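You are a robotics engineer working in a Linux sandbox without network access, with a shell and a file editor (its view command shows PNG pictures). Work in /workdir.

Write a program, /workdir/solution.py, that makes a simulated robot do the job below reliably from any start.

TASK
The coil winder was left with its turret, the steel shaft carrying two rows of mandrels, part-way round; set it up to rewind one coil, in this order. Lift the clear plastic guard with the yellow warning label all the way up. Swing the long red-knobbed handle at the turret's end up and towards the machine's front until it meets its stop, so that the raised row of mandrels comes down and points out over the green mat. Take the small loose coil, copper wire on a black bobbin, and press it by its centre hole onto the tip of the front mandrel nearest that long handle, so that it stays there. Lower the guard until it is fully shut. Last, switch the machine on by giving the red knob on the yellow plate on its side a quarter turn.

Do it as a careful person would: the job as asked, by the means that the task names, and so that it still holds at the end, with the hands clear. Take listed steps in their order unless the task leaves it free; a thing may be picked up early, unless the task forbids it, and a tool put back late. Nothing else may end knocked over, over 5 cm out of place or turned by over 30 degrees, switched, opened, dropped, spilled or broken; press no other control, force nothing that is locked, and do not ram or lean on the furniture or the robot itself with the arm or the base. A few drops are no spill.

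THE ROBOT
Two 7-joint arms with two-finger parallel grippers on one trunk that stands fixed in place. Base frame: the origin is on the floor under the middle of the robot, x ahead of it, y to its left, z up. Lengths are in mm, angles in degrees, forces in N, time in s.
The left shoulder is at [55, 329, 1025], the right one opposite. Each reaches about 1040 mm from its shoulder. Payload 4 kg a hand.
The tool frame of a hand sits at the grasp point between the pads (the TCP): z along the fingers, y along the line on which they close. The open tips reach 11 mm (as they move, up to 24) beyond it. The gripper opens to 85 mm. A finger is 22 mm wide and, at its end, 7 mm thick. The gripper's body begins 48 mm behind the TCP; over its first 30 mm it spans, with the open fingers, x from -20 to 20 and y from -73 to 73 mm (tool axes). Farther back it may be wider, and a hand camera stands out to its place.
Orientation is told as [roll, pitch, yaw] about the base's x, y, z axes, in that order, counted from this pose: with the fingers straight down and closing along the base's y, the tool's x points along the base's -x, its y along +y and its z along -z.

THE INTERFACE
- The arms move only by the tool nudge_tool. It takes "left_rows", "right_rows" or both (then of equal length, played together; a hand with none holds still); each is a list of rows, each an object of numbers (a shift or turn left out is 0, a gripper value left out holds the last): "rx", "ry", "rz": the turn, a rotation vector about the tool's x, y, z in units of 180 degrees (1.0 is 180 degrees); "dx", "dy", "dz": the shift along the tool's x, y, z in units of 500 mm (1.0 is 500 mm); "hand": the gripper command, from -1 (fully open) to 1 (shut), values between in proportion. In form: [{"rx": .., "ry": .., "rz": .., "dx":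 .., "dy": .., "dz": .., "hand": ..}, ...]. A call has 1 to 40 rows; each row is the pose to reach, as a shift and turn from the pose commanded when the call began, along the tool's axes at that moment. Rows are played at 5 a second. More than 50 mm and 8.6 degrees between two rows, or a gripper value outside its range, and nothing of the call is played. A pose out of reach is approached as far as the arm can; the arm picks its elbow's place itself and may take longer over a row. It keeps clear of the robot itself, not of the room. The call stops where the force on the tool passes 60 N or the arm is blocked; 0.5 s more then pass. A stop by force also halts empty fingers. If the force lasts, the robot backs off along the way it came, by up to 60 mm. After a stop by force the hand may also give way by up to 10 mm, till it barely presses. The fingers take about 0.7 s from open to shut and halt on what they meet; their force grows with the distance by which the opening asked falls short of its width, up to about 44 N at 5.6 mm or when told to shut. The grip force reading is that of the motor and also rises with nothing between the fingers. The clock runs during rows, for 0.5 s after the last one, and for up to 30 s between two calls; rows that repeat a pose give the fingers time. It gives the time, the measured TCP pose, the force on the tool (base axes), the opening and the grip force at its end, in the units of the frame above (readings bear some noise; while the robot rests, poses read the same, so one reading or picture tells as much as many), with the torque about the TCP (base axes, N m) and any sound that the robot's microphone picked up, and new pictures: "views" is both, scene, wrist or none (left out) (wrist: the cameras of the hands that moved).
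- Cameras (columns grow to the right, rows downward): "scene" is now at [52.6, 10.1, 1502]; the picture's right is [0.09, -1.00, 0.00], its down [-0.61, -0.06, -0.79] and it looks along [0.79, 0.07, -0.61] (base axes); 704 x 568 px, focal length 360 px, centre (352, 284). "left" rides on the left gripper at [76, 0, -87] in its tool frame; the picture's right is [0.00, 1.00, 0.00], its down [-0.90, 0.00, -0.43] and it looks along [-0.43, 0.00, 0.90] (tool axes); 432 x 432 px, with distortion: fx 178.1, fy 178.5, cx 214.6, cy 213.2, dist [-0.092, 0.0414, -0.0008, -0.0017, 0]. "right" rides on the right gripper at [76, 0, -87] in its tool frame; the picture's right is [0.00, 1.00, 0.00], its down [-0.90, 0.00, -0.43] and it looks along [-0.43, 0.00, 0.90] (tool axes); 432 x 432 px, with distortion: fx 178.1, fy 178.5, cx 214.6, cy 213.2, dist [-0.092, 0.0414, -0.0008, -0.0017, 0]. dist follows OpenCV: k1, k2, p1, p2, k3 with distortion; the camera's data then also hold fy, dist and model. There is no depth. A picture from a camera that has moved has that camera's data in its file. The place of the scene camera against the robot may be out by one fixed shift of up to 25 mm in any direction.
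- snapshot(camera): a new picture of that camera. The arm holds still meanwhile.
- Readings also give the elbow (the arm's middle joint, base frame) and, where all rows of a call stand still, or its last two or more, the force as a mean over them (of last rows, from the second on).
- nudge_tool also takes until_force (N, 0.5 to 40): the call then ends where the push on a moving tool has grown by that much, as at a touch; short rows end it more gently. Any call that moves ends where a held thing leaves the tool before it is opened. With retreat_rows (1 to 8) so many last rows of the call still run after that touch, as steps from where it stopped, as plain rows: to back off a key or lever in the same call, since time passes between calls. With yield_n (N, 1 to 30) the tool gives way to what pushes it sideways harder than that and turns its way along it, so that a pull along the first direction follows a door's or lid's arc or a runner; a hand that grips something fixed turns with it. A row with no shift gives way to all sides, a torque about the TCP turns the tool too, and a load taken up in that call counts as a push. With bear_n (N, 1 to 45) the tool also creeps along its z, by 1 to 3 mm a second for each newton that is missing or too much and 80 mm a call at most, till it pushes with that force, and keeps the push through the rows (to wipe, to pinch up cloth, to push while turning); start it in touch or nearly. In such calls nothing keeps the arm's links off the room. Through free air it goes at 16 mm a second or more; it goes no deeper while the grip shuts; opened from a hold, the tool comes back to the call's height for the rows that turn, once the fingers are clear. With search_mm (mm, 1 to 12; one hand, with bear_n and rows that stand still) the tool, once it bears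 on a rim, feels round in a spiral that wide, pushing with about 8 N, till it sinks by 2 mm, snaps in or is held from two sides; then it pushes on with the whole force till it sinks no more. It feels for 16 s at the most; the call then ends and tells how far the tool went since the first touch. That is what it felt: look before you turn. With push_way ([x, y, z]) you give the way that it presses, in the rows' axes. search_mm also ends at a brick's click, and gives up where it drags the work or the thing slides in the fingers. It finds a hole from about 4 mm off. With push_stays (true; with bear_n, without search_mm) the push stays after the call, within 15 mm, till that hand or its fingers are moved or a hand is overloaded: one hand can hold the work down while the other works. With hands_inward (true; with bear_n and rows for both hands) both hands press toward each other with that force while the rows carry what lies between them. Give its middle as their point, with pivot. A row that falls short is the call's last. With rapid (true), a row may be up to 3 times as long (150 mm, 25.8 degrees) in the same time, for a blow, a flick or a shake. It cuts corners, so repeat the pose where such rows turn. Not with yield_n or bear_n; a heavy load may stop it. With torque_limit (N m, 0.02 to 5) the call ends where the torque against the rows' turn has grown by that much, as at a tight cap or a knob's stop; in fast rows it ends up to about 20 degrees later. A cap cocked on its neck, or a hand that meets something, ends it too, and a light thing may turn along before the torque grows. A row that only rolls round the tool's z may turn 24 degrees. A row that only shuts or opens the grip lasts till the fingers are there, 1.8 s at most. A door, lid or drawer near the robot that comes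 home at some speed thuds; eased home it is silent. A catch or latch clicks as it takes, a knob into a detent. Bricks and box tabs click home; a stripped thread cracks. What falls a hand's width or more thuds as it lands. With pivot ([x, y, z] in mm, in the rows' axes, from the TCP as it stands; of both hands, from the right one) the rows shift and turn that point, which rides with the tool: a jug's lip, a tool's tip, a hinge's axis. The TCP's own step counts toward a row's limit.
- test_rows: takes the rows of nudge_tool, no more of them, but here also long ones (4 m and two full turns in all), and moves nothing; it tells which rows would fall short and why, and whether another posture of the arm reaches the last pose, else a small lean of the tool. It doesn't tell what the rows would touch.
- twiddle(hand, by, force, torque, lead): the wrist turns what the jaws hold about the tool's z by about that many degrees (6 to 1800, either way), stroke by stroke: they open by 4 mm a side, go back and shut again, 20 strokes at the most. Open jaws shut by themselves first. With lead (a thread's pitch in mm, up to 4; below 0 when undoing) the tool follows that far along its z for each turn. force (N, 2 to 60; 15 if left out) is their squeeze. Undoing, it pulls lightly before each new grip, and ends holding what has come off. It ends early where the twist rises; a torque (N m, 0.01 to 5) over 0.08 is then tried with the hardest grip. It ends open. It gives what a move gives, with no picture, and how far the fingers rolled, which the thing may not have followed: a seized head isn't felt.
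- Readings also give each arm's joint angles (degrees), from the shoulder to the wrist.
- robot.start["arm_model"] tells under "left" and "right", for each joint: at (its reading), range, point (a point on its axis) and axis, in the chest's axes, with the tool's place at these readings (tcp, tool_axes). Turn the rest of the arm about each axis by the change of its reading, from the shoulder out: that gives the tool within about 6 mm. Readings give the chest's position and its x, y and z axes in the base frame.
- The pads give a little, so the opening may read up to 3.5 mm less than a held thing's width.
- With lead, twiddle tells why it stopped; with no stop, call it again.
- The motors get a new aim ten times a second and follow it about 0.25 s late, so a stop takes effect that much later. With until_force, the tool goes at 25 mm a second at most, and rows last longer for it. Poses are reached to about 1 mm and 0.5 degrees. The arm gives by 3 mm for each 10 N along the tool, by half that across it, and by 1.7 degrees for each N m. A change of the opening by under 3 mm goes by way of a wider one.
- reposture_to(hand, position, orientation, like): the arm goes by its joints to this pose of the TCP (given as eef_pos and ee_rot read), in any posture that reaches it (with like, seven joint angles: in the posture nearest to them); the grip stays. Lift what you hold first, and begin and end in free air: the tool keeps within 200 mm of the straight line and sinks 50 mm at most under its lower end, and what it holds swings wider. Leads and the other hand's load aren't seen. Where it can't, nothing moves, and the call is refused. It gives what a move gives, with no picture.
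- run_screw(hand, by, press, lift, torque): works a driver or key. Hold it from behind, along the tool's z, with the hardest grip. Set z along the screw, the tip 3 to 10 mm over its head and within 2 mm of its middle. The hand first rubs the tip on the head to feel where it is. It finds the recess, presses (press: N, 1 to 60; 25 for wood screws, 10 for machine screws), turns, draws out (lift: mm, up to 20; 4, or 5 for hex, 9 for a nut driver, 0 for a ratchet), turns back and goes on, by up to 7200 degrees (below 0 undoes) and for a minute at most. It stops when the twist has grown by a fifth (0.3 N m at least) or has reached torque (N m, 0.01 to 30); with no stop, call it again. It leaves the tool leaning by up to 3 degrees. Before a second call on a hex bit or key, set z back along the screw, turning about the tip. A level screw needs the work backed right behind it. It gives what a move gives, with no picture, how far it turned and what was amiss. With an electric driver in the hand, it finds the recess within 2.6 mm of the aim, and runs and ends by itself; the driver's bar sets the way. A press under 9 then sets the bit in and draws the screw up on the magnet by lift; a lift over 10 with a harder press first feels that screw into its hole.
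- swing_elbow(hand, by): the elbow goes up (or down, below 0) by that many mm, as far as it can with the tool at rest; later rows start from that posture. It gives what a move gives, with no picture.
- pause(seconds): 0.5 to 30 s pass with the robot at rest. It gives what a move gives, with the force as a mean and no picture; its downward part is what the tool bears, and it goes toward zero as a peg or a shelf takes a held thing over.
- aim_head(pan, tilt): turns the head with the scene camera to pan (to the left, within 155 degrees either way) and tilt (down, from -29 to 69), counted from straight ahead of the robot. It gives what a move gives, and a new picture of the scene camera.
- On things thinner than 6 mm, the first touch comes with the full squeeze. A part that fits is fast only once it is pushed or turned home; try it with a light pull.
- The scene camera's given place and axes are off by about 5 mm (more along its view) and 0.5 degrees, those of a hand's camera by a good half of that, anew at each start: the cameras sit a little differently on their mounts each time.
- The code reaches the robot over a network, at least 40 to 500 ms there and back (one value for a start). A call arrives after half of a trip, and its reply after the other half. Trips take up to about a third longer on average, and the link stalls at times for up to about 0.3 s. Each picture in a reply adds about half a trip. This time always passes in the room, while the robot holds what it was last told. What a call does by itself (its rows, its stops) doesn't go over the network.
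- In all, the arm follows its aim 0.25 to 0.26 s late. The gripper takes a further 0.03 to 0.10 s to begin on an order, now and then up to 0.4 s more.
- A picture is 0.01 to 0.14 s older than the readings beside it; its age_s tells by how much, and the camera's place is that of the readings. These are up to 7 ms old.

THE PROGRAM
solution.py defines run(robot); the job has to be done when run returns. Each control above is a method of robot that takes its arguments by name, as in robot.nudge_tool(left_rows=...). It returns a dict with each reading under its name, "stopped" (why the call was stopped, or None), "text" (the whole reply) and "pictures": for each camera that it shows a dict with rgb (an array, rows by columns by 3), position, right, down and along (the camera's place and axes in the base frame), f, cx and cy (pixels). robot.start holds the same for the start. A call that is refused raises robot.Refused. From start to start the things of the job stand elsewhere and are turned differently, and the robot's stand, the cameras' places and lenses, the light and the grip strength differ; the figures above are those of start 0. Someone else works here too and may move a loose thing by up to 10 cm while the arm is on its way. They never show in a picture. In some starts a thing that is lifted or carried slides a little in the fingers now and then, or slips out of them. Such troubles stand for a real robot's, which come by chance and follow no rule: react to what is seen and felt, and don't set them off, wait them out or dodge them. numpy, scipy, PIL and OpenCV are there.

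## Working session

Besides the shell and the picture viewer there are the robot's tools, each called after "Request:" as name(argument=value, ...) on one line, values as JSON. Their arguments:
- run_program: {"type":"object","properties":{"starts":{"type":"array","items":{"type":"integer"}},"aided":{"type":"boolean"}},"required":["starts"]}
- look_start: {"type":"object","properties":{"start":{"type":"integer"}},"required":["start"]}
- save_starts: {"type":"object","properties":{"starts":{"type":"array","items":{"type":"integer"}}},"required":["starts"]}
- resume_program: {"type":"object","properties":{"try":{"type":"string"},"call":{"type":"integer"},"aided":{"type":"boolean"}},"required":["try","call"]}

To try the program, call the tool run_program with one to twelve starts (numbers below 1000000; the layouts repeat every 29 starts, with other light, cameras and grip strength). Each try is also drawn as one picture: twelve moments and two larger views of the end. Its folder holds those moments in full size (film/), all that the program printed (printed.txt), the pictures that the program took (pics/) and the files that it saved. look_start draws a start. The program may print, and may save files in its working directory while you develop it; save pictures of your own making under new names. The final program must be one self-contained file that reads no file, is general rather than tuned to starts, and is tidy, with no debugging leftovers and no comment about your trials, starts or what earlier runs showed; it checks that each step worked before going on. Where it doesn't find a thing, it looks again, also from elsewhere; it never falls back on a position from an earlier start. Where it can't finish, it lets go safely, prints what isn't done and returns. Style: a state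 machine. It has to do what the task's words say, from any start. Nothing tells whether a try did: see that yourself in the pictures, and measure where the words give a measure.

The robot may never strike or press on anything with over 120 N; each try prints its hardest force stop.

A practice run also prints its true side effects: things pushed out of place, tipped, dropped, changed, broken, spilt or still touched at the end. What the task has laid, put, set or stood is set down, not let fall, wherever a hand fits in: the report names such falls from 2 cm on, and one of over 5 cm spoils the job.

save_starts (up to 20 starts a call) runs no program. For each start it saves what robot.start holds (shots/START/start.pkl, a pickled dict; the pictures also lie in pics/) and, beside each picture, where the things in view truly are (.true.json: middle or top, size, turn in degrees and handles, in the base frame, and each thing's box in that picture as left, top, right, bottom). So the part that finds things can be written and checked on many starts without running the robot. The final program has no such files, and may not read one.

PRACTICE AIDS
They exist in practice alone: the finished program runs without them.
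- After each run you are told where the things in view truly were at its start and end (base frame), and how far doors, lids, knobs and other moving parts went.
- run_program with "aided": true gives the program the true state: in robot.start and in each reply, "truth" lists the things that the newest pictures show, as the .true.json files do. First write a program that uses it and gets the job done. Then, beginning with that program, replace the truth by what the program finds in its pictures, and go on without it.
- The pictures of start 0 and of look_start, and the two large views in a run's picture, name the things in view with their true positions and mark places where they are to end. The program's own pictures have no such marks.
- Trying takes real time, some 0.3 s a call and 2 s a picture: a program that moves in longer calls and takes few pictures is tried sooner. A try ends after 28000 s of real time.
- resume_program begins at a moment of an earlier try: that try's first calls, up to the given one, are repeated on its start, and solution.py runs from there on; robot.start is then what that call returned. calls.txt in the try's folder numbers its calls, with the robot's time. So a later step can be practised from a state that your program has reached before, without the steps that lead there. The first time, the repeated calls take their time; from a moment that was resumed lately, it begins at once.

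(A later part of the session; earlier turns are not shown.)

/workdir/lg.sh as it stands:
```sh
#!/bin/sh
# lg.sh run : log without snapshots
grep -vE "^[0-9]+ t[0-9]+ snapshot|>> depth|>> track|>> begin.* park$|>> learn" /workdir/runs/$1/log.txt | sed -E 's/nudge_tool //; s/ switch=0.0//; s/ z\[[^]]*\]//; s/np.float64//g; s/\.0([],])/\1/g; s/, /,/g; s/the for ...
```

Request:
run_program(starts=[2,3,4,6,7,8,9,11], aided=true)

```text
start 2: the program ran to its end; ended at 363 s after 139 calls; force stops 0; side effects: none; picture: runs/018_start2/film.png
truly, at the start (base frame, mm): clear winder guard middle [920.0, -91.0, 1077.0], turned to -0.0 degrees (shut 0.0, open 100.0); turret handle middle [908.0, 82.0, 972.0], turned to 80.0 degrees (shut 0.0, open 180.0); loosely wound reject coil middle [617.0, 316.0, 719.0], turned 43.0 degrees; sixth side A mandrel top [674.0, 135.0, 1083.0], turned -180.0 degrees; main switch middle [562.0, -225.0, 945.0], turned to 0.0 degrees (shut 0.0, open 90.0); sixth winding flyer middle [674.0, -94.0, 1007.0], turned to 0.0 degrees (shut 0.0, open 360.0)
truly, at the end (base frame, mm): clear winder guard middle [920.0, -91.0, 1077.0], turned to -0.0 degrees (shut 0.0, open 100.0); turret handle middle [908.0, 83.0, 973.0], turned to 0.0 degrees (shut 0.0, open 180.0); loosely wound reject coil middle [674.0, 201.0, 937.0], turned -88.0 degrees; sixth side A mandrel top [674.0, 202.0, 941.0], turned -180.0 degrees; main switch middle [562.0, -225.0, 945.0], turned to 90.0 degrees (shut 0.0, open 90.0); open tin of degreasing paste middle [-400.0, -670.0, 876.0], turned -180.0 degrees
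truly, parts that move: clear winder guard turns from 0 (shut) to 100 (open) degrees: -0 at the start, -0 to 100 on the way, -0 at the end; turret handle turns from 0 (shut) to 180 (open) degrees: 80 at the start, -0 to 80 on the way, 0 at the end; main switch turns from 0 (shut) to 90 (open) degrees: 0 at the start, 0 to 90 on the way, 90 at the end; sixth winding flyer turns from 0 (shut) to 360 (open) degrees: 0 at the start, 0 to 0 on the way, 0 at the end; fifth winding flyer turns from 0 (shut) to 360 (open) degrees: 0 at the start, 0 to 0 on the way, 0 at the end; fourth winding flyer turns from 0 (shut) to 360 (open) degrees: 0 at the start, 0 to 0 on the way, 0 at the end; third winding flyer turns from 0 (shut) to 360 (open) degrees: 0 at the start, 0 to 0 on the way, 0 at the end; second winding flyer turns from 0 (shut) to 360 (open) degrees: 0 at the start, 0 to 0 on the way, 0 at the end
Done: the turret is at its stop, the coil on its mandrel, the guard shut and the machine on.
frame [901.72, 85.83, 0.18, 79.9] calls 139 cpu 34

start 3: the program ran to its end; ended at 382 s after 147 calls; force stops 0; side effects: none; picture: runs/018_start3/film.png
truly, at the start (base frame, mm): clear winder guard middle [920.0, -91.0, 1077.0], turned to -0.0 degrees (shut 0.0, open 100.0); turret handle middle [908.0, 82.0, 972.0], turned to 80.0 degrees (shut 0.0, open 180.0); loosely wound reject coil middle [624.0, 410.0, 719.0], turned -44.0 degrees; sixth side A mandrel top [674.0, 135.0, 1083.0], turned -180.0 degrees; main switch middle [562.0, -225.0, 945.0], turned to 0.0 degrees (shut 0.0, open 90.0); sixth winding flyer middle [674.0, -94.0, 1007.0], turned to 0.0 degrees (shut 0.0, open 360.0)
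truly, at the end (base frame, mm): clear winder guard middle [920.0, -91.0, 1077.0], turned to -0.0 degrees (shut 0.0, open 100.0); turret handle middle [908.0, 83.0, 973.0], turned to 0.0 degrees (shut 0.0, open 180.0); loosely wound reject coil middle [674.0, 201.0, 937.0], turned 0.0 degrees; sixth side A mandrel top [674.0, 202.0, 941.0], turned -180.0 degrees; main switch middle [562.0, -225.0, 945.0], turned to 88.6 degrees (shut 0.0, open 90.0); open tin of degreasing paste middle [-400.0, -670.0, 876.0], turned -180.0 degrees
truly, parts that move: clear winder guard turns from 0 (shut) to 100 (open) degrees: -0 at the start, -0 to 100 on the way, -0 at the end; turret handle turns from 0 (shut) to 180 (open) degrees: 80 at the start, -0 to 80 on the way, 0 at the end; main switch turns from 0 (shut) to 90 (open) degrees: 0 at the start, 0 to 90 on the way, 88.6 at the end; sixth winding flyer turns from 0 (shut) to 360 (open) degrees: 0 at the start, 0 to 0 on the way, 0 at the end; fifth winding flyer turns from 0 (shut) to 360 (open) degrees: 0 at the start, 0 to 0 on the way, 0 at the end; fourth winding flyer turns from 0 (shut) to 360 (open) degrees: 0 at the start, 0 to 0 on the way, 0 at the end; third winding flyer turns from 0 (shut) to 360 (open) degrees: 0 at the start, 0 to 0 on the way, 0 at the end; second winding flyer turns from 0 (shut) to 360 (open) degrees: 0 at the start, 0 to 0 on the way, 0 at the end
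Done: the turret is at its stop, the coil on its mandrel, the guard shut and the machine on.
frame [901.08, 85.46, 0.09, 80.07] calls 147 cpu 39

start 4: the program ran to its end; ended at 349 s after 136 calls; force stops 0; side effects: none; picture: runs/018_start4/film.png
truly, at the start (base frame, mm): clear winder guard middle [920.0, -141.0, 1077.0], turned to -0.0 degrees (shut 0.0, open 100.0); turret handle middle [908.0, 32.0, 972.0], turned to 80.0 degrees (shut 0.0, open 180.0); loosely wound reject coil middle [606.0, 403.0, 719.0], turned 73.0 degrees; sixth side A mandrel top [674.0, 85.0, 1083.0], turned -180.0 degrees; main switch middle [562.0, -275.0, 945.0], turned to 0.0 degrees (shut 0.0, open 90.0); sixth winding flyer middle [674.0, -144.0, 1007.0], turned to 0.0 degrees (shut 0.0, open 360.0)
truly, at the end (base frame, mm): clear winder guard middle [920.0, -141.0, 1077.0], turned to -0.0 degrees (shut 0.0, open 100.0); turret handle middle [908.0, 33.0, 973.0], turned to 0.0 degrees (shut 0.0, open 180.0); loosely wound reject coil middle [674.0, 151.0, 937.0], turned -88.0 degrees; sixth side A mandrel top [674.0, 152.0, 941.0], turned -180.0 degrees; main switch middle [562.0, -275.0, 945.0], turned to 90.0 degrees (shut 0.0, open 90.0)
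truly, parts that move: clear winder guard turns from 0 (shut) to 100 (open) degrees: -0 at the start, -0 to 100 on the way, -0 at the end; turret handle turns from 0 (shut) to 180 (open) degrees: 80 at the start, 0 to 80.1 on the way, 0 at the end; main switch turns from 0 (shut) to 90 (open) degrees: 0 at the start, 0 to 90 on the way, 90 at the end; sixth winding flyer turns from 0 (shut) to 360 (open) degrees: 0 at the start, 0 to 0 on the way, 0 at the end; fifth winding flyer turns from 0 (shut) to 360 (open) degrees: 0 at the start, 0 to 0 on the way, 0 at the end; fourth winding flyer turns from 0 (shut) to 360 (open) degrees: 0 at the start, 0 to 0 on the way, 0 at the end; third winding flyer turns from 0 (shut) to 360 (open) degrees: 0 at the start, 0 to 0 on the way, 0 at the end; second winding flyer turns from 0 (shut) to 360 (open) degrees: 0 at the start, 0 to 0 on the way, 0 at the end
Done: the turret is at its stop, the coil on its mandrel, the guard shut and the machine on.
frame [899.26, 35.03, 0.19, 79.9] calls 136 cpu 25

start 6: the program ran to its end; ended at 373 s after 139 calls; force stops 0; side effects: none; picture: runs/018_start6/film.png
truly, at the start (base frame, mm): clear winder guard middle [920.0, -91.0, 1077.0], turned to -0.0 degrees (shut 0.0, open 100.0); turret handle middle [908.0, 82.0, 972.0], turned to 80.0 degrees (shut 0.0, open 180.0); loosely wound reject coil middle [587.0, 441.0, 719.0], turned 9.0 degrees; sixth side A mandrel top [674.0, 135.0, 1083.0], turned -180.0 degrees; main switch middle [562.0, -225.0, 945.0], turned to 0.0 degrees (shut 0.0, open 90.0); sixth winding flyer middle [674.0, -94.0, 1007.0], turned to 0.0 degrees (shut 0.0, open 360.0)
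truly, at the end (base frame, mm): clear winder guard middle [920.0, -91.0, 1077.0], turned to -0.0 degrees (shut 0.0, open 100.0); turret handle middle [908.0, 83.0, 973.0], turned to 0.0 degrees (shut 0.0, open 180.0); loosely wound reject coil middle [674.0, 201.0, 937.0], turned 0.0 degrees; sixth side A mandrel top [674.0, 202.0, 941.0], turned -180.0 degrees; main switch middle [562.0, -225.0, 945.0], turned to 90.0 degrees (shut 0.0, open 90.0); open tin of degreasing paste middle [-400.0, -670.0, 876.0], turned -180.0 degrees
truly, parts that move: clear winder guard turns from 0 (shut) to 100 (open) degrees: -0 at the start, -0 to 100 on the way, -0 at the end; turret handle turns from 0 (shut) to 180 (open) degrees: 80 at the start, 0 to 80 on the way, 0 at the end; main switch turns from 0 (shut) to 90 (open) degrees: 0 at the start, 0 to 90 on the way, 90 at the end; sixth winding flyer turns from 0 (shut) to 360 (open) degrees: 0 at the start, 0 to 0 on the way, 0 at the end; fifth winding flyer turns from 0 (shut) to 360 (open) degrees: 0 at the start, 0 to 0 on the way, 0 at the end; fourth winding flyer turns from 0 (shut) to 360 (open) degrees: 0 at the start, 0 to 0 on the way, 0 at the end; third winding flyer turns from 0 (shut) to 360 (open) degrees: 0 at the start, 0 to 0 on the way, 0 at the end; second winding flyer turns from 0 (shut) to 360 (open) degrees: 0 at the start, 0 to 0 on the way, 0 at the end
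Done: the turret is at its stop, the coil on its mandrel, the guard shut and the machine on.
frame [900.49, 84.22, 0.17, 80.28] calls 139 cpu 35

start 7: the program ran to its end; ended at 385 s after 142 calls; force stops 0; side effects: none; picture: runs/018_start7/film.png
truly, at the start (base frame, mm): clear winder guard middle [920.0, -91.0, 1077.0], turned to -0.0 degrees (shut 0.0, open 100.0); turret handle middle [908.0, 82.0, 972.0], turned to 80.0 degrees (shut 0.0, open 180.0); loosely wound reject coil middle [584.0, 475.0, 719.0], turned -144.0 degrees; sixth side A mandrel top [674.0, 135.0, 1083.0], turned -180.0 degrees; main switch middle [562.0, -225.0, 945.0], turned to 0.0 degrees (shut 0.0, open 90.0); sixth winding flyer middle [674.0, -94.0, 1007.0], turned to 0.0 degrees (shut 0.0, open 360.0)
truly, at the end (base frame, mm): clear winder guard middle [920.0, -91.0, 1077.0], turned to -0.0 degrees (shut 0.0, open 100.0); turret handle middle [908.0, 83.0, 973.0], turned to 0.0 degrees (shut 0.0, open 180.0); loosely wound reject coil middle [674.0, 201.0, 937.0], turned 180.0 degrees; sixth side A mandrel top [674.0, 202.0, 941.0], turned -180.0 degrees; main switch middle [562.0, -225.0, 945.0], turned to 90.0 degrees (shut 0.0, open 90.0); open tin of degreasing paste middle [-400.0, -670.0, 876.0], turned -180.0 degrees
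truly, parts that move: clear winder guard turns from 0 (shut) to 100 (open) degrees: -0 at the start, -0 to 100 on the way, -0 at the end; turret handle turns from 0 (shut) to 180 (open) degrees: 80 at the start, -0 to 80.1 on the way, 0 at the end; main switch turns from 0 (shut) to 90 (open) degrees: 0 at the start, 0 to 90 on the way, 90 at the end; sixth winding flyer turns from 0 (shut) to 360 (open) degrees: 0 at the start, 0 to 0 on the way, 0 at the end; fifth winding flyer turns from 0 (shut) to 360 (open) degrees: 0 at the start, 0 to 0 on the way, 0 at the end; fourth winding flyer turns from 0 (shut) to 360 (open) degrees: 0 at the start, 0 to 0 on the way, 0 at the end; third winding flyer turns from 0 (shut) to 360 (open) degrees: 0 at the start, 0 to 0 on the way, 0 at the end; second winding flyer turns from 0 (shut) to 360 (open) degrees: 0 at the start, 0 to 0 on the way, 0 at the end
Done: the turret is at its stop, the coil on its mandrel, the guard shut and the machine on.
frame [901.24, 84.95, 0.14, 80.21] calls 142 cpu 39

start 8: the program ran to its end; ended at 361 s after 131 calls; force stops 0; side effects: none; picture: runs/018_start8/film.png
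truly, at the start (base frame, mm): clear winder guard middle [920.0, -141.0, 1077.0], turned to -0.0 degrees (shut 0.0, open 100.0); turret handle middle [908.0, 32.0, 972.0], turned to 80.0 degrees (shut 0.0, open 180.0); loosely wound reject coil middle [596.0, 304.0, 719.0], turned -109.0 degrees; sixth side A mandrel top [674.0, 85.0, 1083.0], turned -180.0 degrees; main switch middle [562.0, -275.0, 945.0], turned to 0.0 degrees (shut 0.0, open 90.0); sixth winding flyer middle [674.0, -144.0, 1007.0], turned to 0.0 degrees (shut 0.0, open 360.0)
truly, at the end (base frame, mm): clear winder guard middle [920.0, -141.0, 1077.0], turned to -0.0 degrees (shut 0.0, open 100.0); turret handle middle [908.0, 33.0, 973.0], turned to 0.0 degrees (shut 0.0, open 180.0); loosely wound reject coil middle [674.0, 151.0, 937.0], turned 102.0 degrees; sixth side A mandrel top [674.0, 152.0, 941.0], turned -180.0 degrees; main switch middle [562.0, -275.0, 945.0], turned to 90.0 degrees (shut 0.0, open 90.0)
truly, parts that move: clear winder guard turns from 0 (shut) to 100 (open) degrees: -0 at the start, -0 to 100 on the way, -0 at the end; turret handle turns from 0 (shut) to 180 (open) degrees: 80 at the start, -0 to 80.4 on the way, 0 at the end; main switch turns from 0 (shut) to 90 (open) degrees: 0 at the start, 0 to 90 on the way, 90 at the end; sixth winding flyer turns from 0 (shut) to 360 (open) degrees: 0 at the start, 0 to 0 on the way, 0 at the end; fifth winding flyer turns from 0 (shut) to 360 (open) degrees: 0 at the start, 0 to 0 on the way, 0 at the end; fourth winding flyer turns from 0 (shut) to 360 (open) degrees: 0 at the start, 0 to 0 on the way, 0 at the end; third winding flyer turns from 0 (shut) to 360 (open) degrees: 0 at the start, 0 to 0 on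 the way, 0 at the end; second winding flyer turns from 0 (shut) to 360 (open) degrees: 0 at the start, 0 to 0 on the way, 0 at the end
Done: the turret is at its stop, the coil on its mandrel, the guard shut and the machine on.
frame [898.84, 35.19, 0.12, 79.83] calls 131 cpu 26

start 9: the program ran to its end; ended at 382 s after 139 calls; force stops 0; side effects: none; picture: runs/018_start9/film.png
truly, at the start (base frame, mm): clear winder guard middle [970.0, -141.0, 1077.0], turned to -0.0 degrees (shut 0.0, open 100.0); turret handle middle [958.0, 32.0, 972.0], turned to 80.0 degrees (shut 0.0, open 180.0); loosely wound reject coil middle [663.0, 323.0, 719.0], turned -157.0 degrees; sixth side A mandrel top [724.0, 85.0, 1083.0], turned -180.0 degrees; main switch middle [612.0, -275.0, 945.0], turned to 0.0 degrees (shut 0.0, open 90.0); sixth winding flyer middle [724.0, -144.0, 1007.0], turned to 0.0 degrees (shut 0.0, open 360.0)
truly, at the end (base frame, mm): clear winder guard middle [970.0, -141.0, 1077.0], turned to -0.0 degrees (shut 0.0, open 100.0); turret handle middle [958.0, 33.0, 973.0], turned to 0.0 degrees (shut 0.0, open 180.0); loosely wound reject coil middle [724.0, 151.0, 937.0], turned 90.0 degrees; sixth side A mandrel top [724.0, 152.0, 941.0], turned -180.0 degrees; main switch middle [612.0, -275.0, 945.0], turned to 90.0 degrees (shut 0.0, open 90.0)
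truly, parts that move: clear winder guard turns from 0 (shut) to 100 (open) degrees: -0 at the start, -0 to 100 on the way, -0 at the end; turret handle turns from 0 (shut) to 180 (open) degrees: 80 at the start, -0 to 80.8 on the way, 0 at the end; main switch turns from 0 (shut) to 90 (open) degrees: 0 at the start, 0 to 90 on the way, 90 at the end; sixth winding flyer turns from 0 (shut) to 360 (open) degrees: 0 at the start, 0 to 0 on the way, 0 at the end; fifth winding flyer turns from 0 (shut) to 360 (open) degrees: 0 at the start, 0 to 0 on the way, 0 at the end; fourth winding flyer turns from 0 (shut) to 360 (open) degrees: 0 at the start, 0 to 0 on the way, 0 at the end; third winding flyer turns from 0 (shut) to 360 (open) degrees: 0 at the start, 0 to 0 on the way, 0 at the end; second winding flyer turns from 0 (shut) to 360 (open) degrees: 0 at the start, 0 to 0 on the way, 0 at the end
Done: the turret is at its stop, the coil on its mandrel, the guard shut and the machine on.
frame [949.81, 36.1, 0.15, 80.15] calls 139 cpu 29

start 11: the program ran to its end; ended at 463 s after 157 calls; force stops 0; side effects: none; picture: runs/018_start11/film.png
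truly, at the start (base frame, mm): clear winder guard middle [970.0, -91.0, 1077.0], turned to -0.0 degrees (shut 0.0, open 100.0); turret handle middle [958.0, 82.0, 972.0], turned to 80.0 degrees (shut 0.0, open 180.0); loosely wound reject coil middle [673.0, 409.0, 719.0], turned 140.0 degrees; sixth side A mandrel top [724.0, 135.0, 1083.0], turned -180.0 degrees; main switch middle [612.0, -225.0, 945.0], turned to 0.0 degrees (shut 0.0, open 90.0); sixth winding flyer middle [724.0, -94.0, 1007.0], turned to 0.0 degrees (shut 0.0, open 360.0)
truly, at the end (base frame, mm): clear winder guard middle [970.0, -91.0, 1077.0], turned to -0.0 degrees (shut 0.0, open 100.0); turret handle middle [958.0, 83.0, 973.0], turned to 0.0 degrees (shut 0.0, open 180.0); loosely wound reject coil middle [724.0, 201.0, 937.0], turned 180.0 degrees; sixth side A mandrel top [724.0, 202.0, 941.0], turned -180.0 degrees; main switch middle [612.0, -225.0, 945.0], turned to 90.0 degrees (shut 0.0, open 90.0); open tin of degreasing paste middle [-350.0, -670.0, 876.0], turned -180.0 degrees
truly, parts that move: clear winder guard turns from 0 (shut) to 100 (open) degrees: -0 at the start, -0 to 100 on the way, -0 at the end; turret handle turns from 0 (shut) to 180 (open) degrees: 80 at the start, -0 to 80 on the way, 0 at the end; main switch turns from 0 (shut) to 90 (open) degrees: 0 at the start, 0 to 90 on the way, 90 at the end; sixth winding flyer turns from 0 (shut) to 360 (open) degrees: 0 at the start, 0 to 0 on the way, 0 at the end; fifth winding flyer turns from 0 (shut) to 360 (open) degrees: 0 at the start, 0 to 0 on the way, 0 at the end; fourth winding flyer turns from 0 (shut) to 360 (open) degrees: 0 at the start, 0 to 0 on the way, 0 at the end; third winding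 flyer turns from 0 (shut) to 360 (open) degrees: 0 at the start, 0 to 0 on the way, 0 at the end; second winding flyer turns from 0 (shut) to 360 (open) degrees: 0 at the start, 0 to 0 on the way, 0 at the end
Trouble with lifting the guard: the bow was not brought home: stopped in row 14 (right hand): the held thing left the tool; the commanded pose is now the measured one
Done: the turret is at its stop, the coil on its mandrel, the guard shut and the machine on.
frame [951.09, 83.83, 0.09, 79.97] calls 157 cpu 39
```

```bash
cd /workdir; ./lg.sh 018_start11 230 | head -70; grep -E "\?\?|!!|FAILED" runs/018_*/log.txt
```

```text
  >> find_machine (1.6s) ======== -> SIZE_UP
5 t12 travel right ok calls 2 routes 1 cpu 0 wanted 32 gap 88 ease 54 p[-1129,-754,1173] q[-6,-48,46,99,64,99,120]
9 t27 travel left ok calls 4 routes 1 cpu 1 wanted 32 gap 53 ease 63 p[-488,-63,1022] q[46,18,-21,125,-84,-53,-6]
  >> begin (1.2s) Move #2 left  merit 52.8 
  >> size_up (2.0s) ======== -> RAISE_GUARD
13 t39 travel left ok calls 3 routes 1 cpu 0 wanted 32 gap 332 ease 87 p[-861,662,1176] q[4,-27,55,99,-140,-71,-36]
14 t42 right rows2 p[-1127.2,-756,1173.2] F[-0.5,0.6,0.7] T[-0.04,0.01,-0.02] w28.0  guard=-0.0 handle=80.0 coil=[-278.9,326.2,719],140,0
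17 t55 travel right ok calls 3 routes 1 cpu 1 wanted 32 gap 7 ease 41 p[-287,-148,1183] q[26,20,-14,80,50,46,118]
  >> begin (2.1s) Stroke #0 right  merit 6.7 
19 t61 right rows18 p[-141.2,-175.5,1128] F[-0.5,-0.3,0.3] T[-0.05,-0,0] w28.0  guard=-0.0 handle=80.0 coil=[-279,326.2,719],140,0
20 t63 right rows2 p[-141.6,-172.7,1128.5] F[1.4,2.6,0.4] T[0.01,0.09,0.02] w10.0  guard=-0.0 handle=80.0 coil=[-279,326.2,719],140,0
21 t66 right rows40 p[-139.5,-221,1222.9] F[1,-1.4,-0.8] T[0.06,-0.1,0.1] w0.0  STOP the held thing left the tool; the comman guard=6.3 handle=80.0 coil=[-279,326.2,719],140,0
22 t68 right rows2 p[-140.1,-220.7,1224.5] F[0.3,-0.1,0.4] T[0,-0.03,0.02] w28.2  guard=6.3 handle=80.0 coil=[-279,326.2,719],140,0
23 t72 right rows16 p[-284.2,-249.5,1272.4] F[0.3,-0.8,-0.2] T[-0.05,-0,0.03] w28.2  guard=6.3 handle=80.0 coil=[-279,326.2,719],140,0
  >> gauge (0.0s) guard 4.6 ['r','s'] each [4,6]
30 t95 travel right ok calls 5 routes 1 cpu 1 wanted 32 gap 99 ease 91 p[-1125,-758,1175] q[-17,-39,51,99,56,87,128]
  >> gauge (0.0s) guard 4.6 ['r','s'] each [4,6]
  !! raise_guard: the bow was not brought home: stopped in row 14 (right hand): the held thing left the tool; the commanded pose is now the measured one
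35 t111 travel right ok calls 4 routes 1 cpu 1 wanted 32 gap 7 ease 41 p[-285,-154,1194] q[20,19,-20,80,48,44,118]
  >> begin (1.7s) Stroke #0 right  merit 6.7 
37 t117 right rows18 p[-143.1,-173.8,1136.6] F[-0.6,-0.7,-0.2] T[-0.01,-0.01,0] w28.2  guard=6.3 handle=80.0 coil=[-279.1,326.2,719],140,0
38 t119 right rows2 p[-143.1,-173.4,1136.8] F[1,2.3,-0.5] T[0.11,-0.27,-0.26] w9.2  guard=6.2 handle=80.0 coil=[-279.1,326.2,719],140,0
39 t128 right rows40 p[-143,-303.2,1238.6] F[5.7,16.6,-0.1] T[-0.02,-0.06,0.14] w10.0  guard=85.3 handle=80.0 coil=[-279.1,326.2,719],140,0
40 t129 right rows3 p[-143,-304.6,1238.5] F[6.4,15.8,-1.2] T[-0.01,-0.02,0.08] w10.0  guard=85.9 handle=80.0 coil=[-279.1,326.2,719],140,0
41 t132 right rows7 p[-143.1,-311.1,1237.5] F[4.5,15.9,0.1] T[-0.03,-0.04,0.12] w10.0  guard=89.2 handle=80.0 coil=[-279.1,326.2,719],140,0
42 t134 right rows7 p[-143,-318.2,1236.3] F[5.1,14.9,1.8] T[0.01,-0.02,0.03] w10.0  guard=92.6 handle=80.0 coil=[-279.1,326.2,719],140,0
43 t136 right rows7 p[-142.9,-325.2,1235] F[4.1,13.8,1.4] T[0.02,-0.05,0.07] w10.0  guard=96.0 handle=80.0 coil=[-279.1,326.2,719],140,0
44 t139 right rows7 p[-142.7,-331.4,1232.8] F[4.6,12.8,3.2] T[-0,0.03,0] w10.0  guard=99.2 handle=80.0 coil=[-279.1,326.2,719],140,0
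45 t141 right rows7 p[-142.9,-332.9,1231.6] F[5.3,17.8,6.3] T[-0.06,-0.07,-0.02] w10.0  guard=100.0 handle=80.0 coil=[-279.1,326.2,719],140,0
46 t143 right rows6 p[-142.8,-333,1231.6] F[-1.7,0.7,0.3] T[-0.07,-0.05,0.09] w10.0  guard=100.0 handle=80.0 coil=[-279.1,326.2,719],140,0
47 t145 right rows2 p[-141.8,-333.9,1231.5] F[-0.6,-0.8,0.1] T[0.02,0.02,0.03] w27.9  guard=100.0 handle=80.0 coil=[-279.1,326.2,719],140,0
48 t149 right rows16 p[-284.5,-393.3,1242.9] F[-0.2,0.2,1.1] T[0.01,-0.01,0.02] w27.9  guard=100.0 handle=80.0 coil=[-279.1,326.2,719],140,0
  >> gauge (0.0s) guard 99.2 ['r','s'] each [98.6,None]
55 t174 travel right ok calls 5 routes 1 cpu 4 wanted 32 gap 99 ease 44 p[-1126,-758,1174] q[-40,-24,55,99,36,69,147]
  >> gauge (0.0s) guard 99.1 ['r','s'] each [98.6,None]
  >> raise_guard (7.4s) ======== -> SWING_TURRET
57 t177 left rows2 p[-859.4,661.5,1175.3] F[-0.5,0.7,0.3] T[-0.02,-0,-0.05] w58.5  guard=100.0 handle=80.0 coil=[-278.8,326,719],140,0
61 t193 travel left ok calls 4 routes 1 cpu 1 wanted 32 gap 84 ease 45 p[-510,-90,1010] q[32,40,-60,120,-82,-93,-52]
  >> begin (1.4s) Stroke #0 left  merit 55.9 
63 t197 left rows10 p[-445.3,-88.8,978.5] F[1,0,0.1] T[0.02,0,0.01] w58.5  guard=100.0 handle=80.0 coil=[-278.8,326.1,719],140,0
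64 t199 left rows2 p[-446.2,-88.9,978.1] F[-3.8,1,-0.5] T[0.1,0.17,-0.05] w34.3  guard=100.0 handle=79.6 coil=[-278.8,326.1,719],140,0
65 t208 left rows39 p[-444.9,-10.8,1063.5] F[-3.2,-3,-5.1] T[0.24,-0.04,-0.14] w34.3  | heard: click guard=100.0 handle=-0.0 coil=[-278.8,326.1,719],140,0
66 t210 left rows7 p[-445.1,-10.6,1064.2] F[1.4,-12.1,-6.9] T[0.25,-0.17,-0.03] w34.3  guard=100.0 handle=-0.0 coil=[-278.8,326.1,719],140,0
67 t212 left rows4 p[-445.1,-10.7,1064.3] F[-2.9,-1.3,-4.3] T[0.08,-0.04,0.16] w34.3  guard=100.0 handle=-0.0 coil=[-278.8,326.1,719],140,0
68 t215 left rows2 p[-445.1,-10.7,1064.3] F[-0.2,-0.1,0.1] T[0.02,0,-0.05] w57.8  guard=100.0 handle=0.0 coil=[-278.8,326.1,719],140,0
69 t217 left rows8 p[-497.8,10.4,1105] F[-0.9,0.4,0.7] T[0.01,0.01,0.02] w57.8  guard=100.0 handle=0.0 coil=[-278.8,326.1,719],140,0
  >> gauge (0.0s) turret 0.7 ['l','s'] each [0.6,0.5]
74 t228 travel left ok calls 3 routes 1 cpu 0 wanted 32 gap 330 ease 49 p[-860,664,1175] q[-142,49,-132,97,-112,-101,-59]
  >> gauge (0.0s) turret 1.0 ['l','s'] each [0.6,1.4]
  >> swing_turret (3.5s) ======== -> FIND_COIL
  >> gauge (0.0s) coil None ['s'] each [None]
  >> coil_spots (0.1s) [[-282,322,710]]
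79 t244 travel left ok calls 3 routes 1 cpu 1 wanted 32 gap 42 ease 43 p[-389,323,767] q[-34,82,-15,138,26,-102,31]
  >> begin (0.6s) Move #0 left  merit 42.5 
  >> coil_spots (0.1s) [[-290,324,710],[-260,104,800]]
  >> fit (0.7s) [-278.7,324.6,719.5] x[-0.76,0.64,0] misfit 0.09
  >> fit (0.7s) [-278.7,324.6,719.5] x[-0.76,0.65,0] misfit 0.10
  >> find_coil (2.3s) ======== -> TAKE_COIL
81 t247 left rows2 p[-389.3,322.7,767] F[-0.2,-0.9,-0.9] T[-0.02,0.03,0.06] w44.4  guard=100.0 handle=0.0 coil=[-278.2,325.9,719],140,0
83 t254 travel left ok calls 2 routes 1 cpu 1 wanted 32 gap 19 ease 76 p[-321,362,796] q[-41,52,-14,100,111,-35,-45]
  >> begin (0.8s) Delivery #0  Delivery(grasp=Grasp(side='left',bearing=270,tilt=45),roll=array([0.,0.,1.])) merit 19.2 
  >> fit (0.0s) [-278.5,325.1,719.5] x[-0.77,0.64,0] misfit 0.04
85 t258 left rows9 p[-283.1,328.7,747.5] F[-0.4,-0.5,-0.6] T[-0.02,-0.01,-0.03] w44.4  guard=100.0 handle=0.0 coil=[-278.2,325.9,719],140,0
  >> fit (0.1s) [-278.7,325.2,719.5] x[-0.75,0.66,0] misfit 0.17
87 t260 left rows2 p[-282.9,329.9,747] F[0.3,-0.2,-0.1] T[-0,-0.01,-0.03] w44.4  guard=100.0 handle=0.0 coil=[-278.2,325.9,719],140,0
88 t262 left rows5 p[-284.5,329.3,734.8] F[0.5,-0.1,0.7] T[-0.01,0.03,0.02] w44.4  guard=100.0 handle=0.0 coil=[-278.2,325.9,719],140,0
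89 t264 left rows2 p[-284.4,329.3,735] F[-0.1,0,0.8] T[0,0.01,0.03] w23.7  guard=100.0 handle=0.0 coil=[-279.2,324.9,720],138,0
90 t265 left rows2 p[-282.8,329.9,747.7] F[-0.1,0,-0.4] T[-0.03,-0.02,0.05] w23.7  guard=100.0 handle=0.0 coil=[-278.2,324.9,732],138,1
91 t267 left rows6 p[-321.8,361.5,796] F[1.2,0.2,0] T[0.04,0.02,0] w23.7  guard=100.0 handle=0.0 coil=[-316.2,356.9,780],138,1
  >> fit (0.0s) [-317,356.3,779.2] x[-0.74,0.67,0.01] misfit 0.33
runs/018_start11/log.txt:  !! raise_guard: the bow was not brought home: stopped in row 14 (right hand): the held thing left the tool; the commanded pose is now the measured one
runs/018_start11/log.txt:   ?? dq 9 miss 0 from [-18.0, 43.0, 47.0, 98.0, 16.0, 8.0, -123.0] want [22.0, 13.0, 102.0, 101.0, 1.0, 47.0, -164.0] got [20.0, 16.0, 104.0, 101.0, -8.0, 47.0, -156.0]
runs/018_start2/log.txt:   ?? dq 9 miss 2 from [-132.0, -52.0, -150.0, 133.0, -62.0, -80.0, -73.0] want [-133.0, -75.0, -160.0, 141.0, -42.0, -76.0, -75.0] got [-125.0, -78.0, -151.0, 142.0, -38.0, -69.0, -83.0]
runs/018_start3/log.txt:   ?? dq 10 miss 3 from [-60.0, 30.0, -62.0, 114.0, -44.0, -102.0, -56.0] want [-120.0, 23.0, -100.0, 109.0, -104.0, -90.0, -67.0] got [-125.0, 15.0, -96.0, 109.0, -109.0, -80.0, -63.0]
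```

View /workdir/runs/018_start11/film.png

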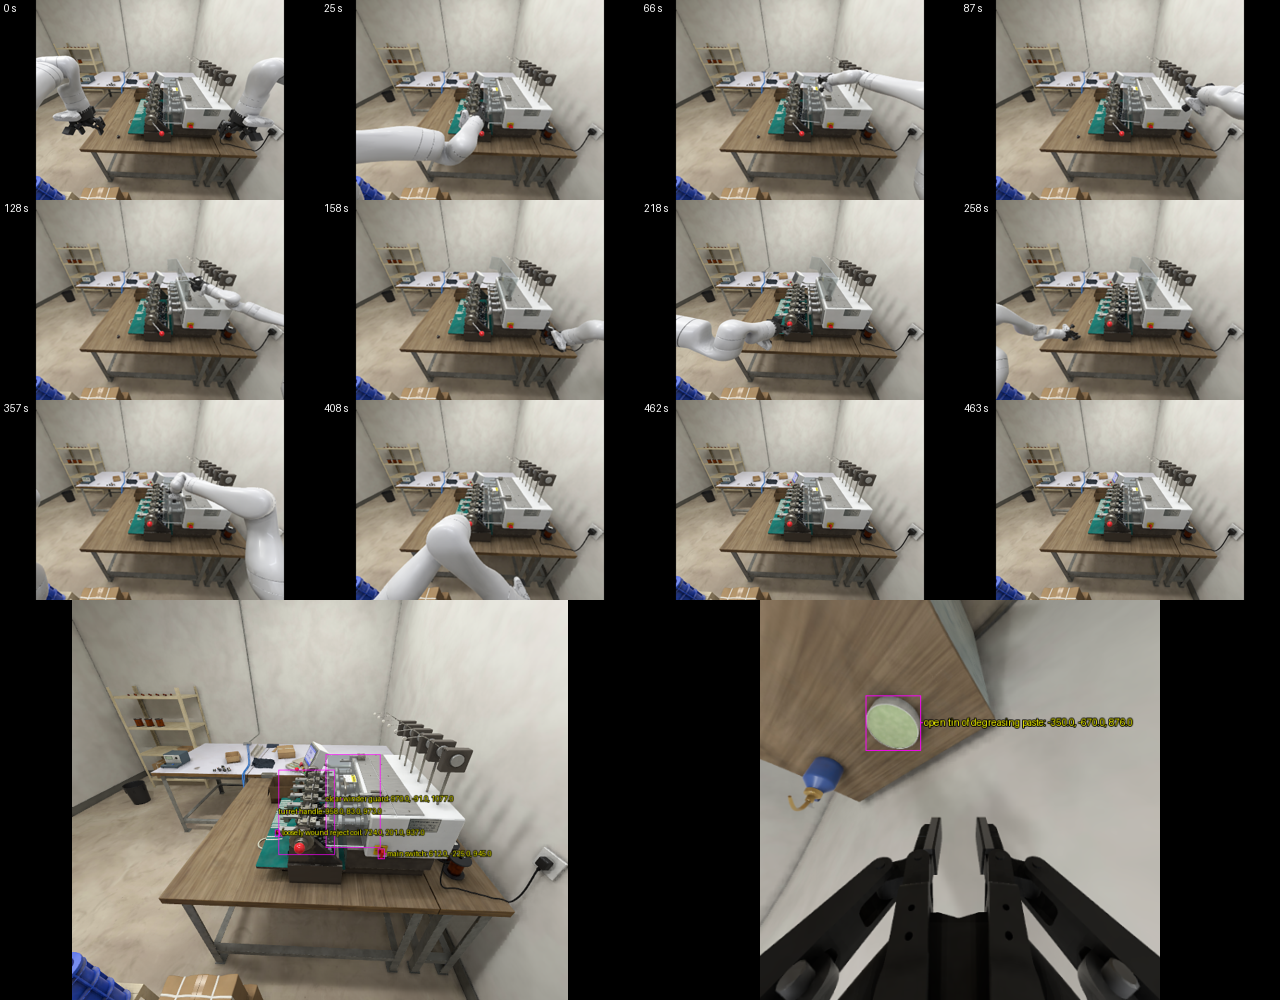

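```bash
cd /workdir; for r in 018_start2 018_start3 018_start9 018_start7 018_start4; do echo == $r; ./lg.sh $r 150 | grep -E "^[0-9]+ t[0-9]+ right" | sed -E 's/ coil=.*//; s/ handle=[-0-9.]*//' ; done
```

```text
== 018_start2
13 t36 right rows2 p[-1079.3,-756.1,1175.6] F[0.2,-0.2,0.2] T[-0.01,-0.04,0.04] w27.5  guard=-0.0
18 t53 right rows18 p[-142.9,-173.7,1127.3] F[-0.4,0.3,0] T[0,0.03,0.02] w27.5  guard=-0.0
19 t55 right rows2 p[-142.9,-175.3,1127.4] F[-2.1,-2.3,0.2] T[0.03,-0.1,-0.16] w10.1  guard=-0.0
20 t63 right rows40 p[-143,-300.6,1240.7] F[5.5,16.7,-1.2] T[0.02,-0.31,0.05] w10.1  guard=88.4
21 t65 right rows4 p[-142.9,-303.5,1240.4] F[5.6,15.2,0.4] T[-0.06,-0.27,0.4] w10.1  guard=89.9
22 t67 right rows7 p[-143.1,-310.1,1239.9] F[4.8,14.3,1.3] T[-0.06,-0.39,0.22] w10.1  guard=93.1
23 t69 right rows7 p[-143.1,-316.9,1238.9] F[3.8,13.9,2.4] T[0.03,-0.2,0.06] w10.1  guard=96.3
24 t71 right rows7 p[-142.9,-323.7,1237.5] F[4.4,14.4,1.8] T[0.07,-0.37,0.14] w10.1  guard=99.5
25 t73 right rows7 p[-143.1,-324.6,1236.8] F[7.5,17.9,6] T[-0.04,-0.39,-0.07] w10.1  guard=100.0
26 t75 right rows7 p[-143.2,-324.5,1236.9] F[-4.1,-2.8,-3.3] T[-0.16,-0.37,0.51] w10.1  guard=100.0
27 t77 right rows2 p[-143.2,-324.5,1236.9] F[-0.5,-0.1,-1] T[0.01,-0.01,0.02] w27.8  guard=100.0
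28 t81 right rows16 p[-282.7,-383.1,1251.3] F[-0.2,0.4,0] T[0,0,0] w27.8  guard=100.0
100 t269 right rows18 p[-142.1,-321,1240] F[0,0.1,0.1] T[0,0,0.01] w27.8  guard=100.0
101 t271 right rows2 p[-141.9,-320.9,1239.3] F[-0.2,-0.6,-0.2] T[-0.04,0.36,0.02] w9.9  guard=100.0
102 t279 right rows40 p[-141.7,-175.3,1130.7] F[3.1,-1.1,0.3] T[-0.02,-0.05,-0.15] w9.9  guard=1.9
103 t281 right rows4 p[-141.8,-175.2,1128.4] F[2.3,-1.3,1] T[-0.1,0.05,-0.17] w9.9  guard=0.8
104 t283 right rows7 p[-141.7,-175,1126.7] F[1.9,-2.8,4.4] T[0.08,-0.03,0.06] w9.9  guard=-0.0
105 t285 right rows7 p[-141.7,-174.8,1126.4] F[3.1,-0,9.8] T[0.08,0.36,-0.11] w9.9  guard=-0.0
106 t287 right rows5 p[-141.7,-174.8,1126.3] F[0.2,-1.3,-0.3] T[0.09,-0.18,-0.14] w9.9  guard=-0.0
107 t288 right rows2 p[-141.7,-174.8,1126.3] F[-0.4,-0.4,-0.2] T[0.01,-0.03,0.01] w27.6  guard=-0.0
108 t292 right rows16 p[-284.4,-149,1180.3] F[0.3,-0.1,-0.4] T[-0.02,0.05,0.04] w27.6  guard=-0.0
== 018_start3
17 t44 right rows2 p[-1080.6,-759.7,1175.1] F[-0.8,0.9,-0.1] T[0,0.05,-0.02] w27.6  guard=-0.0
22 t60 right rows18 p[-144.6,-173.4,1128.7] F[0.1,-0.1,0.6] T[-0.01,0.01,-0.03] w27.6  guard=-0.0
23 t62 right rows2 p[-144.4,-174.8,1128.9] F[-0.7,-2.7,0.2] T[-0.09,0.19,-0.12] w10.2  guard=-0.0
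24 t70 right rows40 p[-144.5,-299.4,1240.3] F[4.8,15.4,1.3] T[-0.08,-0.3,0.14] w10.2  guard=87.6
25 t72 right rows4 p[-144.4,-302.3,1240.3] F[4,15.7,0.7] T[-0.01,-0.16,-0.33] w10.2  guard=89.0
26 t73 right rows7 p[-144.5,-309.6,1239.5] F[4.3,14.7,2.9] T[0.03,-0.14,-0.03] w10.2  guard=92.5
27 t75 right rows7 p[-144.2,-316.8,1238.6] F[4.7,14.5,3.9] T[0.02,-0.17,-0.04] w10.2  guard=95.9
28 t77 right rows7 p[-144.4,-323.7,1237] F[5.2,13.4,3.9] T[-0.08,-0.27,0.35] w10.2  guard=99.2
29 t79 right rows7 p[-144.2,-325.3,1236.3] F[6.3,17.9,6.8] T[0.06,-0.3,-0.37] w10.2  guard=100.0
30 t81 right rows7 p[-144.4,-325.5,1235.6] F[10.8,22.3,10.8] T[-0.18,-0.31,-0.05] w10.2  guard=100.0
31 t84 right rows8 p[-144.4,-325.5,1235.6] F[-2.5,-4.2,1.3] T[-0.09,-0.28,0.47] w10.2  guard=100.0
32 t85 right rows2 p[-144.4,-325.5,1235.6] F[-0.3,-1.1,0.3] T[-0.02,0.01,-0.01] w28.0  guard=100.0
33 t89 right rows16 p[-283.7,-384.5,1249.1] F[-0.3,-0.6,0] T[-0.02,-0.02,0.02] w28.0  guard=100.0
103 t268 right rows18 p[-145.5,-319.7,1238.4] F[-0.7,-0.9,-0.3] T[0.02,-0,0] w28.0  guard=100.0
104 t270 right rows2 p[-145.3,-320.1,1239.6] F[-0.1,-0.3,2.8] T[0.01,0.03,0.17] w10.0  guard=100.0
105 t278 right rows40 p[-145,-175.5,1130.5] F[-9.1,-1.8,-0.7] T[0.09,-0.33,-0.17] w10.0  guard=2.1
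106 t279 right rows4 p[-145,-175.3,1126.9] F[-6.8,-1.9,1.5] T[-0.11,0.41,0.17] w10.0  guard=0.3
107 t281 right rows7 p[-145.1,-174.9,1125.9] F[-8.2,-3.3,4.4] T[0.21,0.17,-0.17] w10.0  guard=-0.0
108 t283 right rows3 p[-145.1,-174.9,1125.9] F[-2.4,-0.7,0.1] T[0.02,0.22,0.06] w10.0  guard=-0.0
109 t284 right rows2 p[-144,-174,1125.8] F[-0.1,0.2,-0.6] T[-0.01,0.01,0] w28.3  guard=-0.0
110 t288 right rows16 p[-284.2,-148.1,1179.5] F[-0.5,-0.8,0.4] T[0.01,-0.02,-0.05] w28.3  guard=-0.0
== 018_start9
16 t47 right rows2 p[-859.7,-781.8,1175] F[0.1,0.5,-0.3] T[-0.01,-0.05,-0.01] w27.6  guard=-0.0
21 t63 right rows18 p[-143.2,-173.9,1128.4] F[-0.2,-0.2,-0.4] T[0.01,-0.01,-0.01] w27.6  guard=-0.0
22 t64 right rows2 p[-143.2,-176.1,1128.7] F[-1.6,-3.7,0] T[-0.1,0,-0.3] w9.9  guard=-0.0
23 t73 right rows40 p[-143.6,-299.1,1240.6] F[4.9,16.5,-1.9] T[-0.01,-0.26,-0.29] w9.9  guard=87.4
24 t74 right rows4 p[-143.3,-302,1240.2] F[3.9,16.2,-0.9] T[-0,-0.17,-0.22] w9.9  guard=88.6
25 t77 right rows7 p[-143.2,-308,1239.7] F[3.3,15.8,-0.3] T[0.03,-0.23,-0.34] w9.9  guard=91.5
26 t79 right rows7 p[-143.2,-315.1,1239.1] F[3.1,13.8,2.8] T[0.02,-0.33,-0.4] w9.9  guard=94.8
27 t81 right rows7 p[-143.5,-320.5,1237.8] F[4.8,14.6,2.4] T[0.01,-0.31,-0.24] w9.9  guard=97.3
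28 t83 right rows7 p[-143.5,-326.4,1236.2] F[4.8,12.3,4.4] T[-0.26,-0.49,0.42] w9.9  guard=100.0
29 t85 right rows7 p[-143.6,-326.4,1235.5] F[6.4,18.4,7.4] T[-0.06,-0.35,-0.13] w9.9  guard=100.0
30 t88 right rows8 p[-143.6,-326.5,1235.4] F[-4.3,-2.8,-3.5] T[-0.14,0.15,-0.01] w9.9  guard=100.0
31 t89 right rows2 p[-143.6,-326.4,1235.6] F[0.1,0.4,-0.1] T[0,0.02,0.02] w27.4  guard=100.0
32 t93 right rows16 p[-283.5,-383.5,1247.4] F[-0.4,0.8,0.3] T[-0.01,0,-0.01] w27.4  guard=100.0
97 t270 right rows18 p[-142.7,-322,1239.8] F[-0,-0.4,0.4] T[0,0.01,-0.01] w27.4  guard=100.0
98 t271 right rows2 p[-142.8,-321.9,1239.4] F[-0.1,0.6,1.1] T[-0,-0.19,-0.11] w10.1  guard=99.9
99 t280 right rows40 p[-142.7,-176.1,1130.7] F[3.1,-3.2,-0.3] T[0.02,-0.09,0.22] w10.1  guard=1.8
100 t282 right rows4 p[-142.7,-175.7,1127.5] F[1,-2.9,-0.7] T[0,0.09,0.02] w10.1  guard=0.2
101 t284 right rows7 p[-142.5,-175.4,1126.8] F[-0.5,-2.6,5.6] T[0.04,0.26,0.07] w10.1  guard=-0.0
102 t285 right rows4 p[-142.5,-175.4,1126.7] F[3.6,-1.2,1.5] T[-0.06,0.21,0.25] w10.1  guard=-0.0
103 t287 right rows2 p[-143.4,-175.6,1126.2] F[0.6,0.3,0.4] T[-0,-0.03,-0.03] w27.6  guard=-0.0
104 t291 right rows16 p[-284.1,-148.3,1180.9] F[-0.1,0.4,0.2] T[-0.01,0.01,-0.01] w27.6  guard=-0.0
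== 018_start7
20 t58 right rows2 p[-1089,-759.5,1175.5] F[0.3,-0.2,-0.8] T[0,0,-0.01] w28.1  guard=-0.0
25 t75 right rows18 p[-141.7,-174,1128] F[-0.2,1,-0.3] T[-0.01,0.07,0.02] w28.1  guard=-0.0
26 t77 right rows2 p[-141.8,-174.5,1127.9] F[-0,-2.4,-0.4] T[0.18,-0.13,0.21] w9.9  guard=-0.0
27 t85 right rows40 p[-141.9,-303.8,1240.9] F[7.2,15.7,-6.1] T[-0.01,-0.03,0.66] w9.9  guard=90.3
28 t87 right rows4 p[-142,-306.3,1240.7] F[7.3,15.9,-4.8] T[0.03,-0.06,0.27] w9.9  guard=91.5
29 t89 right rows7 p[-142.1,-313.5,1239.8] F[4.1,15.4,-3.9] T[-0.15,-0.25,0.62] w9.9  guard=94.9
30 t91 right rows7 p[-141.9,-320.4,1238.3] F[4.6,14.4,-4.4] T[-0.08,-0.26,0.42] w9.9  guard=98.3
31 t93 right rows7 p[-142,-323.9,1237.5] F[7.8,17.5,-0.8] T[-0.27,-0.28,0.19] w9.9  guard=100.0
32 t95 right rows7 p[-142.3,-323.8,1236.5] F[11.4,23.1,2.5] T[-0.21,-0.42,0.53] w9.9  guard=100.0
33 t97 right rows7 p[-142.3,-323.8,1236.5] F[-1.9,1,-6] T[-0.12,-0.03,0.14] w9.9  guard=100.0
34 t99 right rows2 p[-142.3,-323.8,1236.6] F[0.3,-0.5,-0.5] T[0.02,-0.02,0.01] w27.5  guard=100.0
35 t103 right rows16 p[-283.9,-382.8,1251.5] F[0.5,-0.1,0] T[0.01,0.02,0.01] w27.5  guard=100.0
103 t286 right rows18 p[-142.7,-320.6,1239.2] F[-0.1,-0.4,1.2] T[-0.01,0.03,-0.03] w27.5  guard=100.0
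104 t288 right rows2 p[-142.8,-320.5,1239.3] F[0.3,0.1,-0.4] T[0.08,-0.11,-0.03] w9.9  guard=100.0
105 t296 right rows40 p[-142.6,-174.8,1130.5] F[-1.1,0.5,0.5] T[-0.11,0.09,-0.12] w9.9  guard=1.7
106 t298 right rows4 p[-142.4,-174.8,1128] F[-0.5,0.9,-1.5] T[0.06,-0.03,0.23] w9.9  guard=0.6
107 t300 right rows7 p[-142.4,-174.6,1126.7] F[0,1,4.4] T[0.14,-0.02,-0.25] w9.9  guard=-0.0
108 t301 right rows3 p[-142.4,-174.6,1126.7] F[0.6,-0.4,2.6] T[-0.06,0.32,0.11] w9.9  guard=-0.0
109 t303 right rows2 p[-142.5,-174.8,1126.4] F[-0.3,0,-1.1] T[0.02,-0.01,0.05] w28.2  guard=-0.0
110 t307 right rows16 p[-284.6,-149.3,1180.1] F[0.4,-0.5,0.2] T[0.02,-0.01,-0.01] w28.2  guard=-0.0
== 018_start4
13 t36 right rows2 p[-798.9,-781.7,1176.7] F[0.2,0.8,0.2] T[0.01,0.02,-0.01] w27.9  guard=-0.0
18 t52 right rows18 p[-142.9,-174,1127] F[0.3,-0.5,-0.2] T[-0.03,-0.03,-0.03] w27.9  guard=-0.0
19 t53 right rows2 p[-142.9,-174.4,1127.2] F[-0.6,-0.1,0.1] T[-0.13,0.07,-0.21] w10.0  guard=-0.0
20 t62 right rows40 p[-143,-303,1240.9] F[1,15.6,-13.3] T[-0.21,-0.34,0.13] w10.0  guard=90.5
21 t63 right rows4 p[-143,-305.3,1240.9] F[1,15.7,-13.6] T[-0.11,-0.31,-0.26] w10.0  guard=91.7
22 t65 right rows7 p[-142.9,-311.3,1240.1] F[0.9,16.3,-10.8] T[-0.08,-0.28,0.01] w10.0  guard=94.6
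23 t68 right rows7 p[-143,-318.2,1238.8] F[-0.2,15.6,-10.2] T[-0.01,-0.44,-0.31] w10.0  guard=97.8
24 t70 right rows7 p[-143.3,-322.5,1237.7] F[-0.2,16.6,-9.6] T[-0.27,-0.55,0.06] w10.0  guard=100.0
25 t72 right rows7 p[-143.3,-322.6,1237.3] F[2.7,21.9,-6.6] T[-0.3,-0.41,0] w10.0  guard=100.0
26 t74 right rows7 p[-143.3,-322.5,1237.3] F[-6.3,1.1,-14] T[-0.09,-0.12,0.07] w10.0  guard=100.0
27 t76 right rows2 p[-143.3,-322.6,1237.6] F[0.7,-0.4,0.3] T[-0.03,0,0] w27.8  guard=100.0
28 t79 right rows16 p[-282.7,-381,1253.9] F[0.6,-0.2,-0.3] T[0.02,-0.02,0] w27.8  guard=100.0
93 t237 right rows18 p[-142.5,-319.4,1239.5] F[-0.4,-0.5,0.6] T[0.01,0.03,0] w27.8  guard=100.0
94 t239 right rows2 p[-142.5,-319.4,1239.3] F[0.2,0.7,0] T[-0.13,0.09,-0.04] w10.0  guard=100.0
95 t247 right rows40 p[-141.8,-174.5,1131.1] F[-3.9,0.1,-0.9] T[-0,-0.03,-0.01] w10.0  guard=2.4
96 t249 right rows4 p[-141.7,-174.6,1127.8] F[-3.6,1.5,-0.2] T[0.02,-0.06,-0.19] w10.0  guard=0.9
97 t251 right rows7 p[-141.7,-174.2,1125.9] F[0.3,1.5,4.6] T[0.11,0.17,-0.14] w10.0  guard=-0.0
98 t253 right rows7 p[-141.6,-173.9,1125.6] F[0,1.4,9.3] T[0.19,0.24,-0.26] w10.0  guard=-0.0
99 t255 right rows4 p[-141.6,-173.9,1125.6] F[-1.8,0.3,-1.1] T[0.08,-0.46,-0.07] w10.0  guard=-0.0
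100 t256 right rows2 p[-141.6,-173.9,1125.7] F[-0.3,0.2,0.9] T[-0.06,0.02,-0.05] w28.0  guard=-0.0
101 t260 right rows16 p[-282.5,-148.3,1178.7] F[-0.1,-0.4,0.6] T[-0.01,-0.02,0] w28.0  guard=-0.0
```

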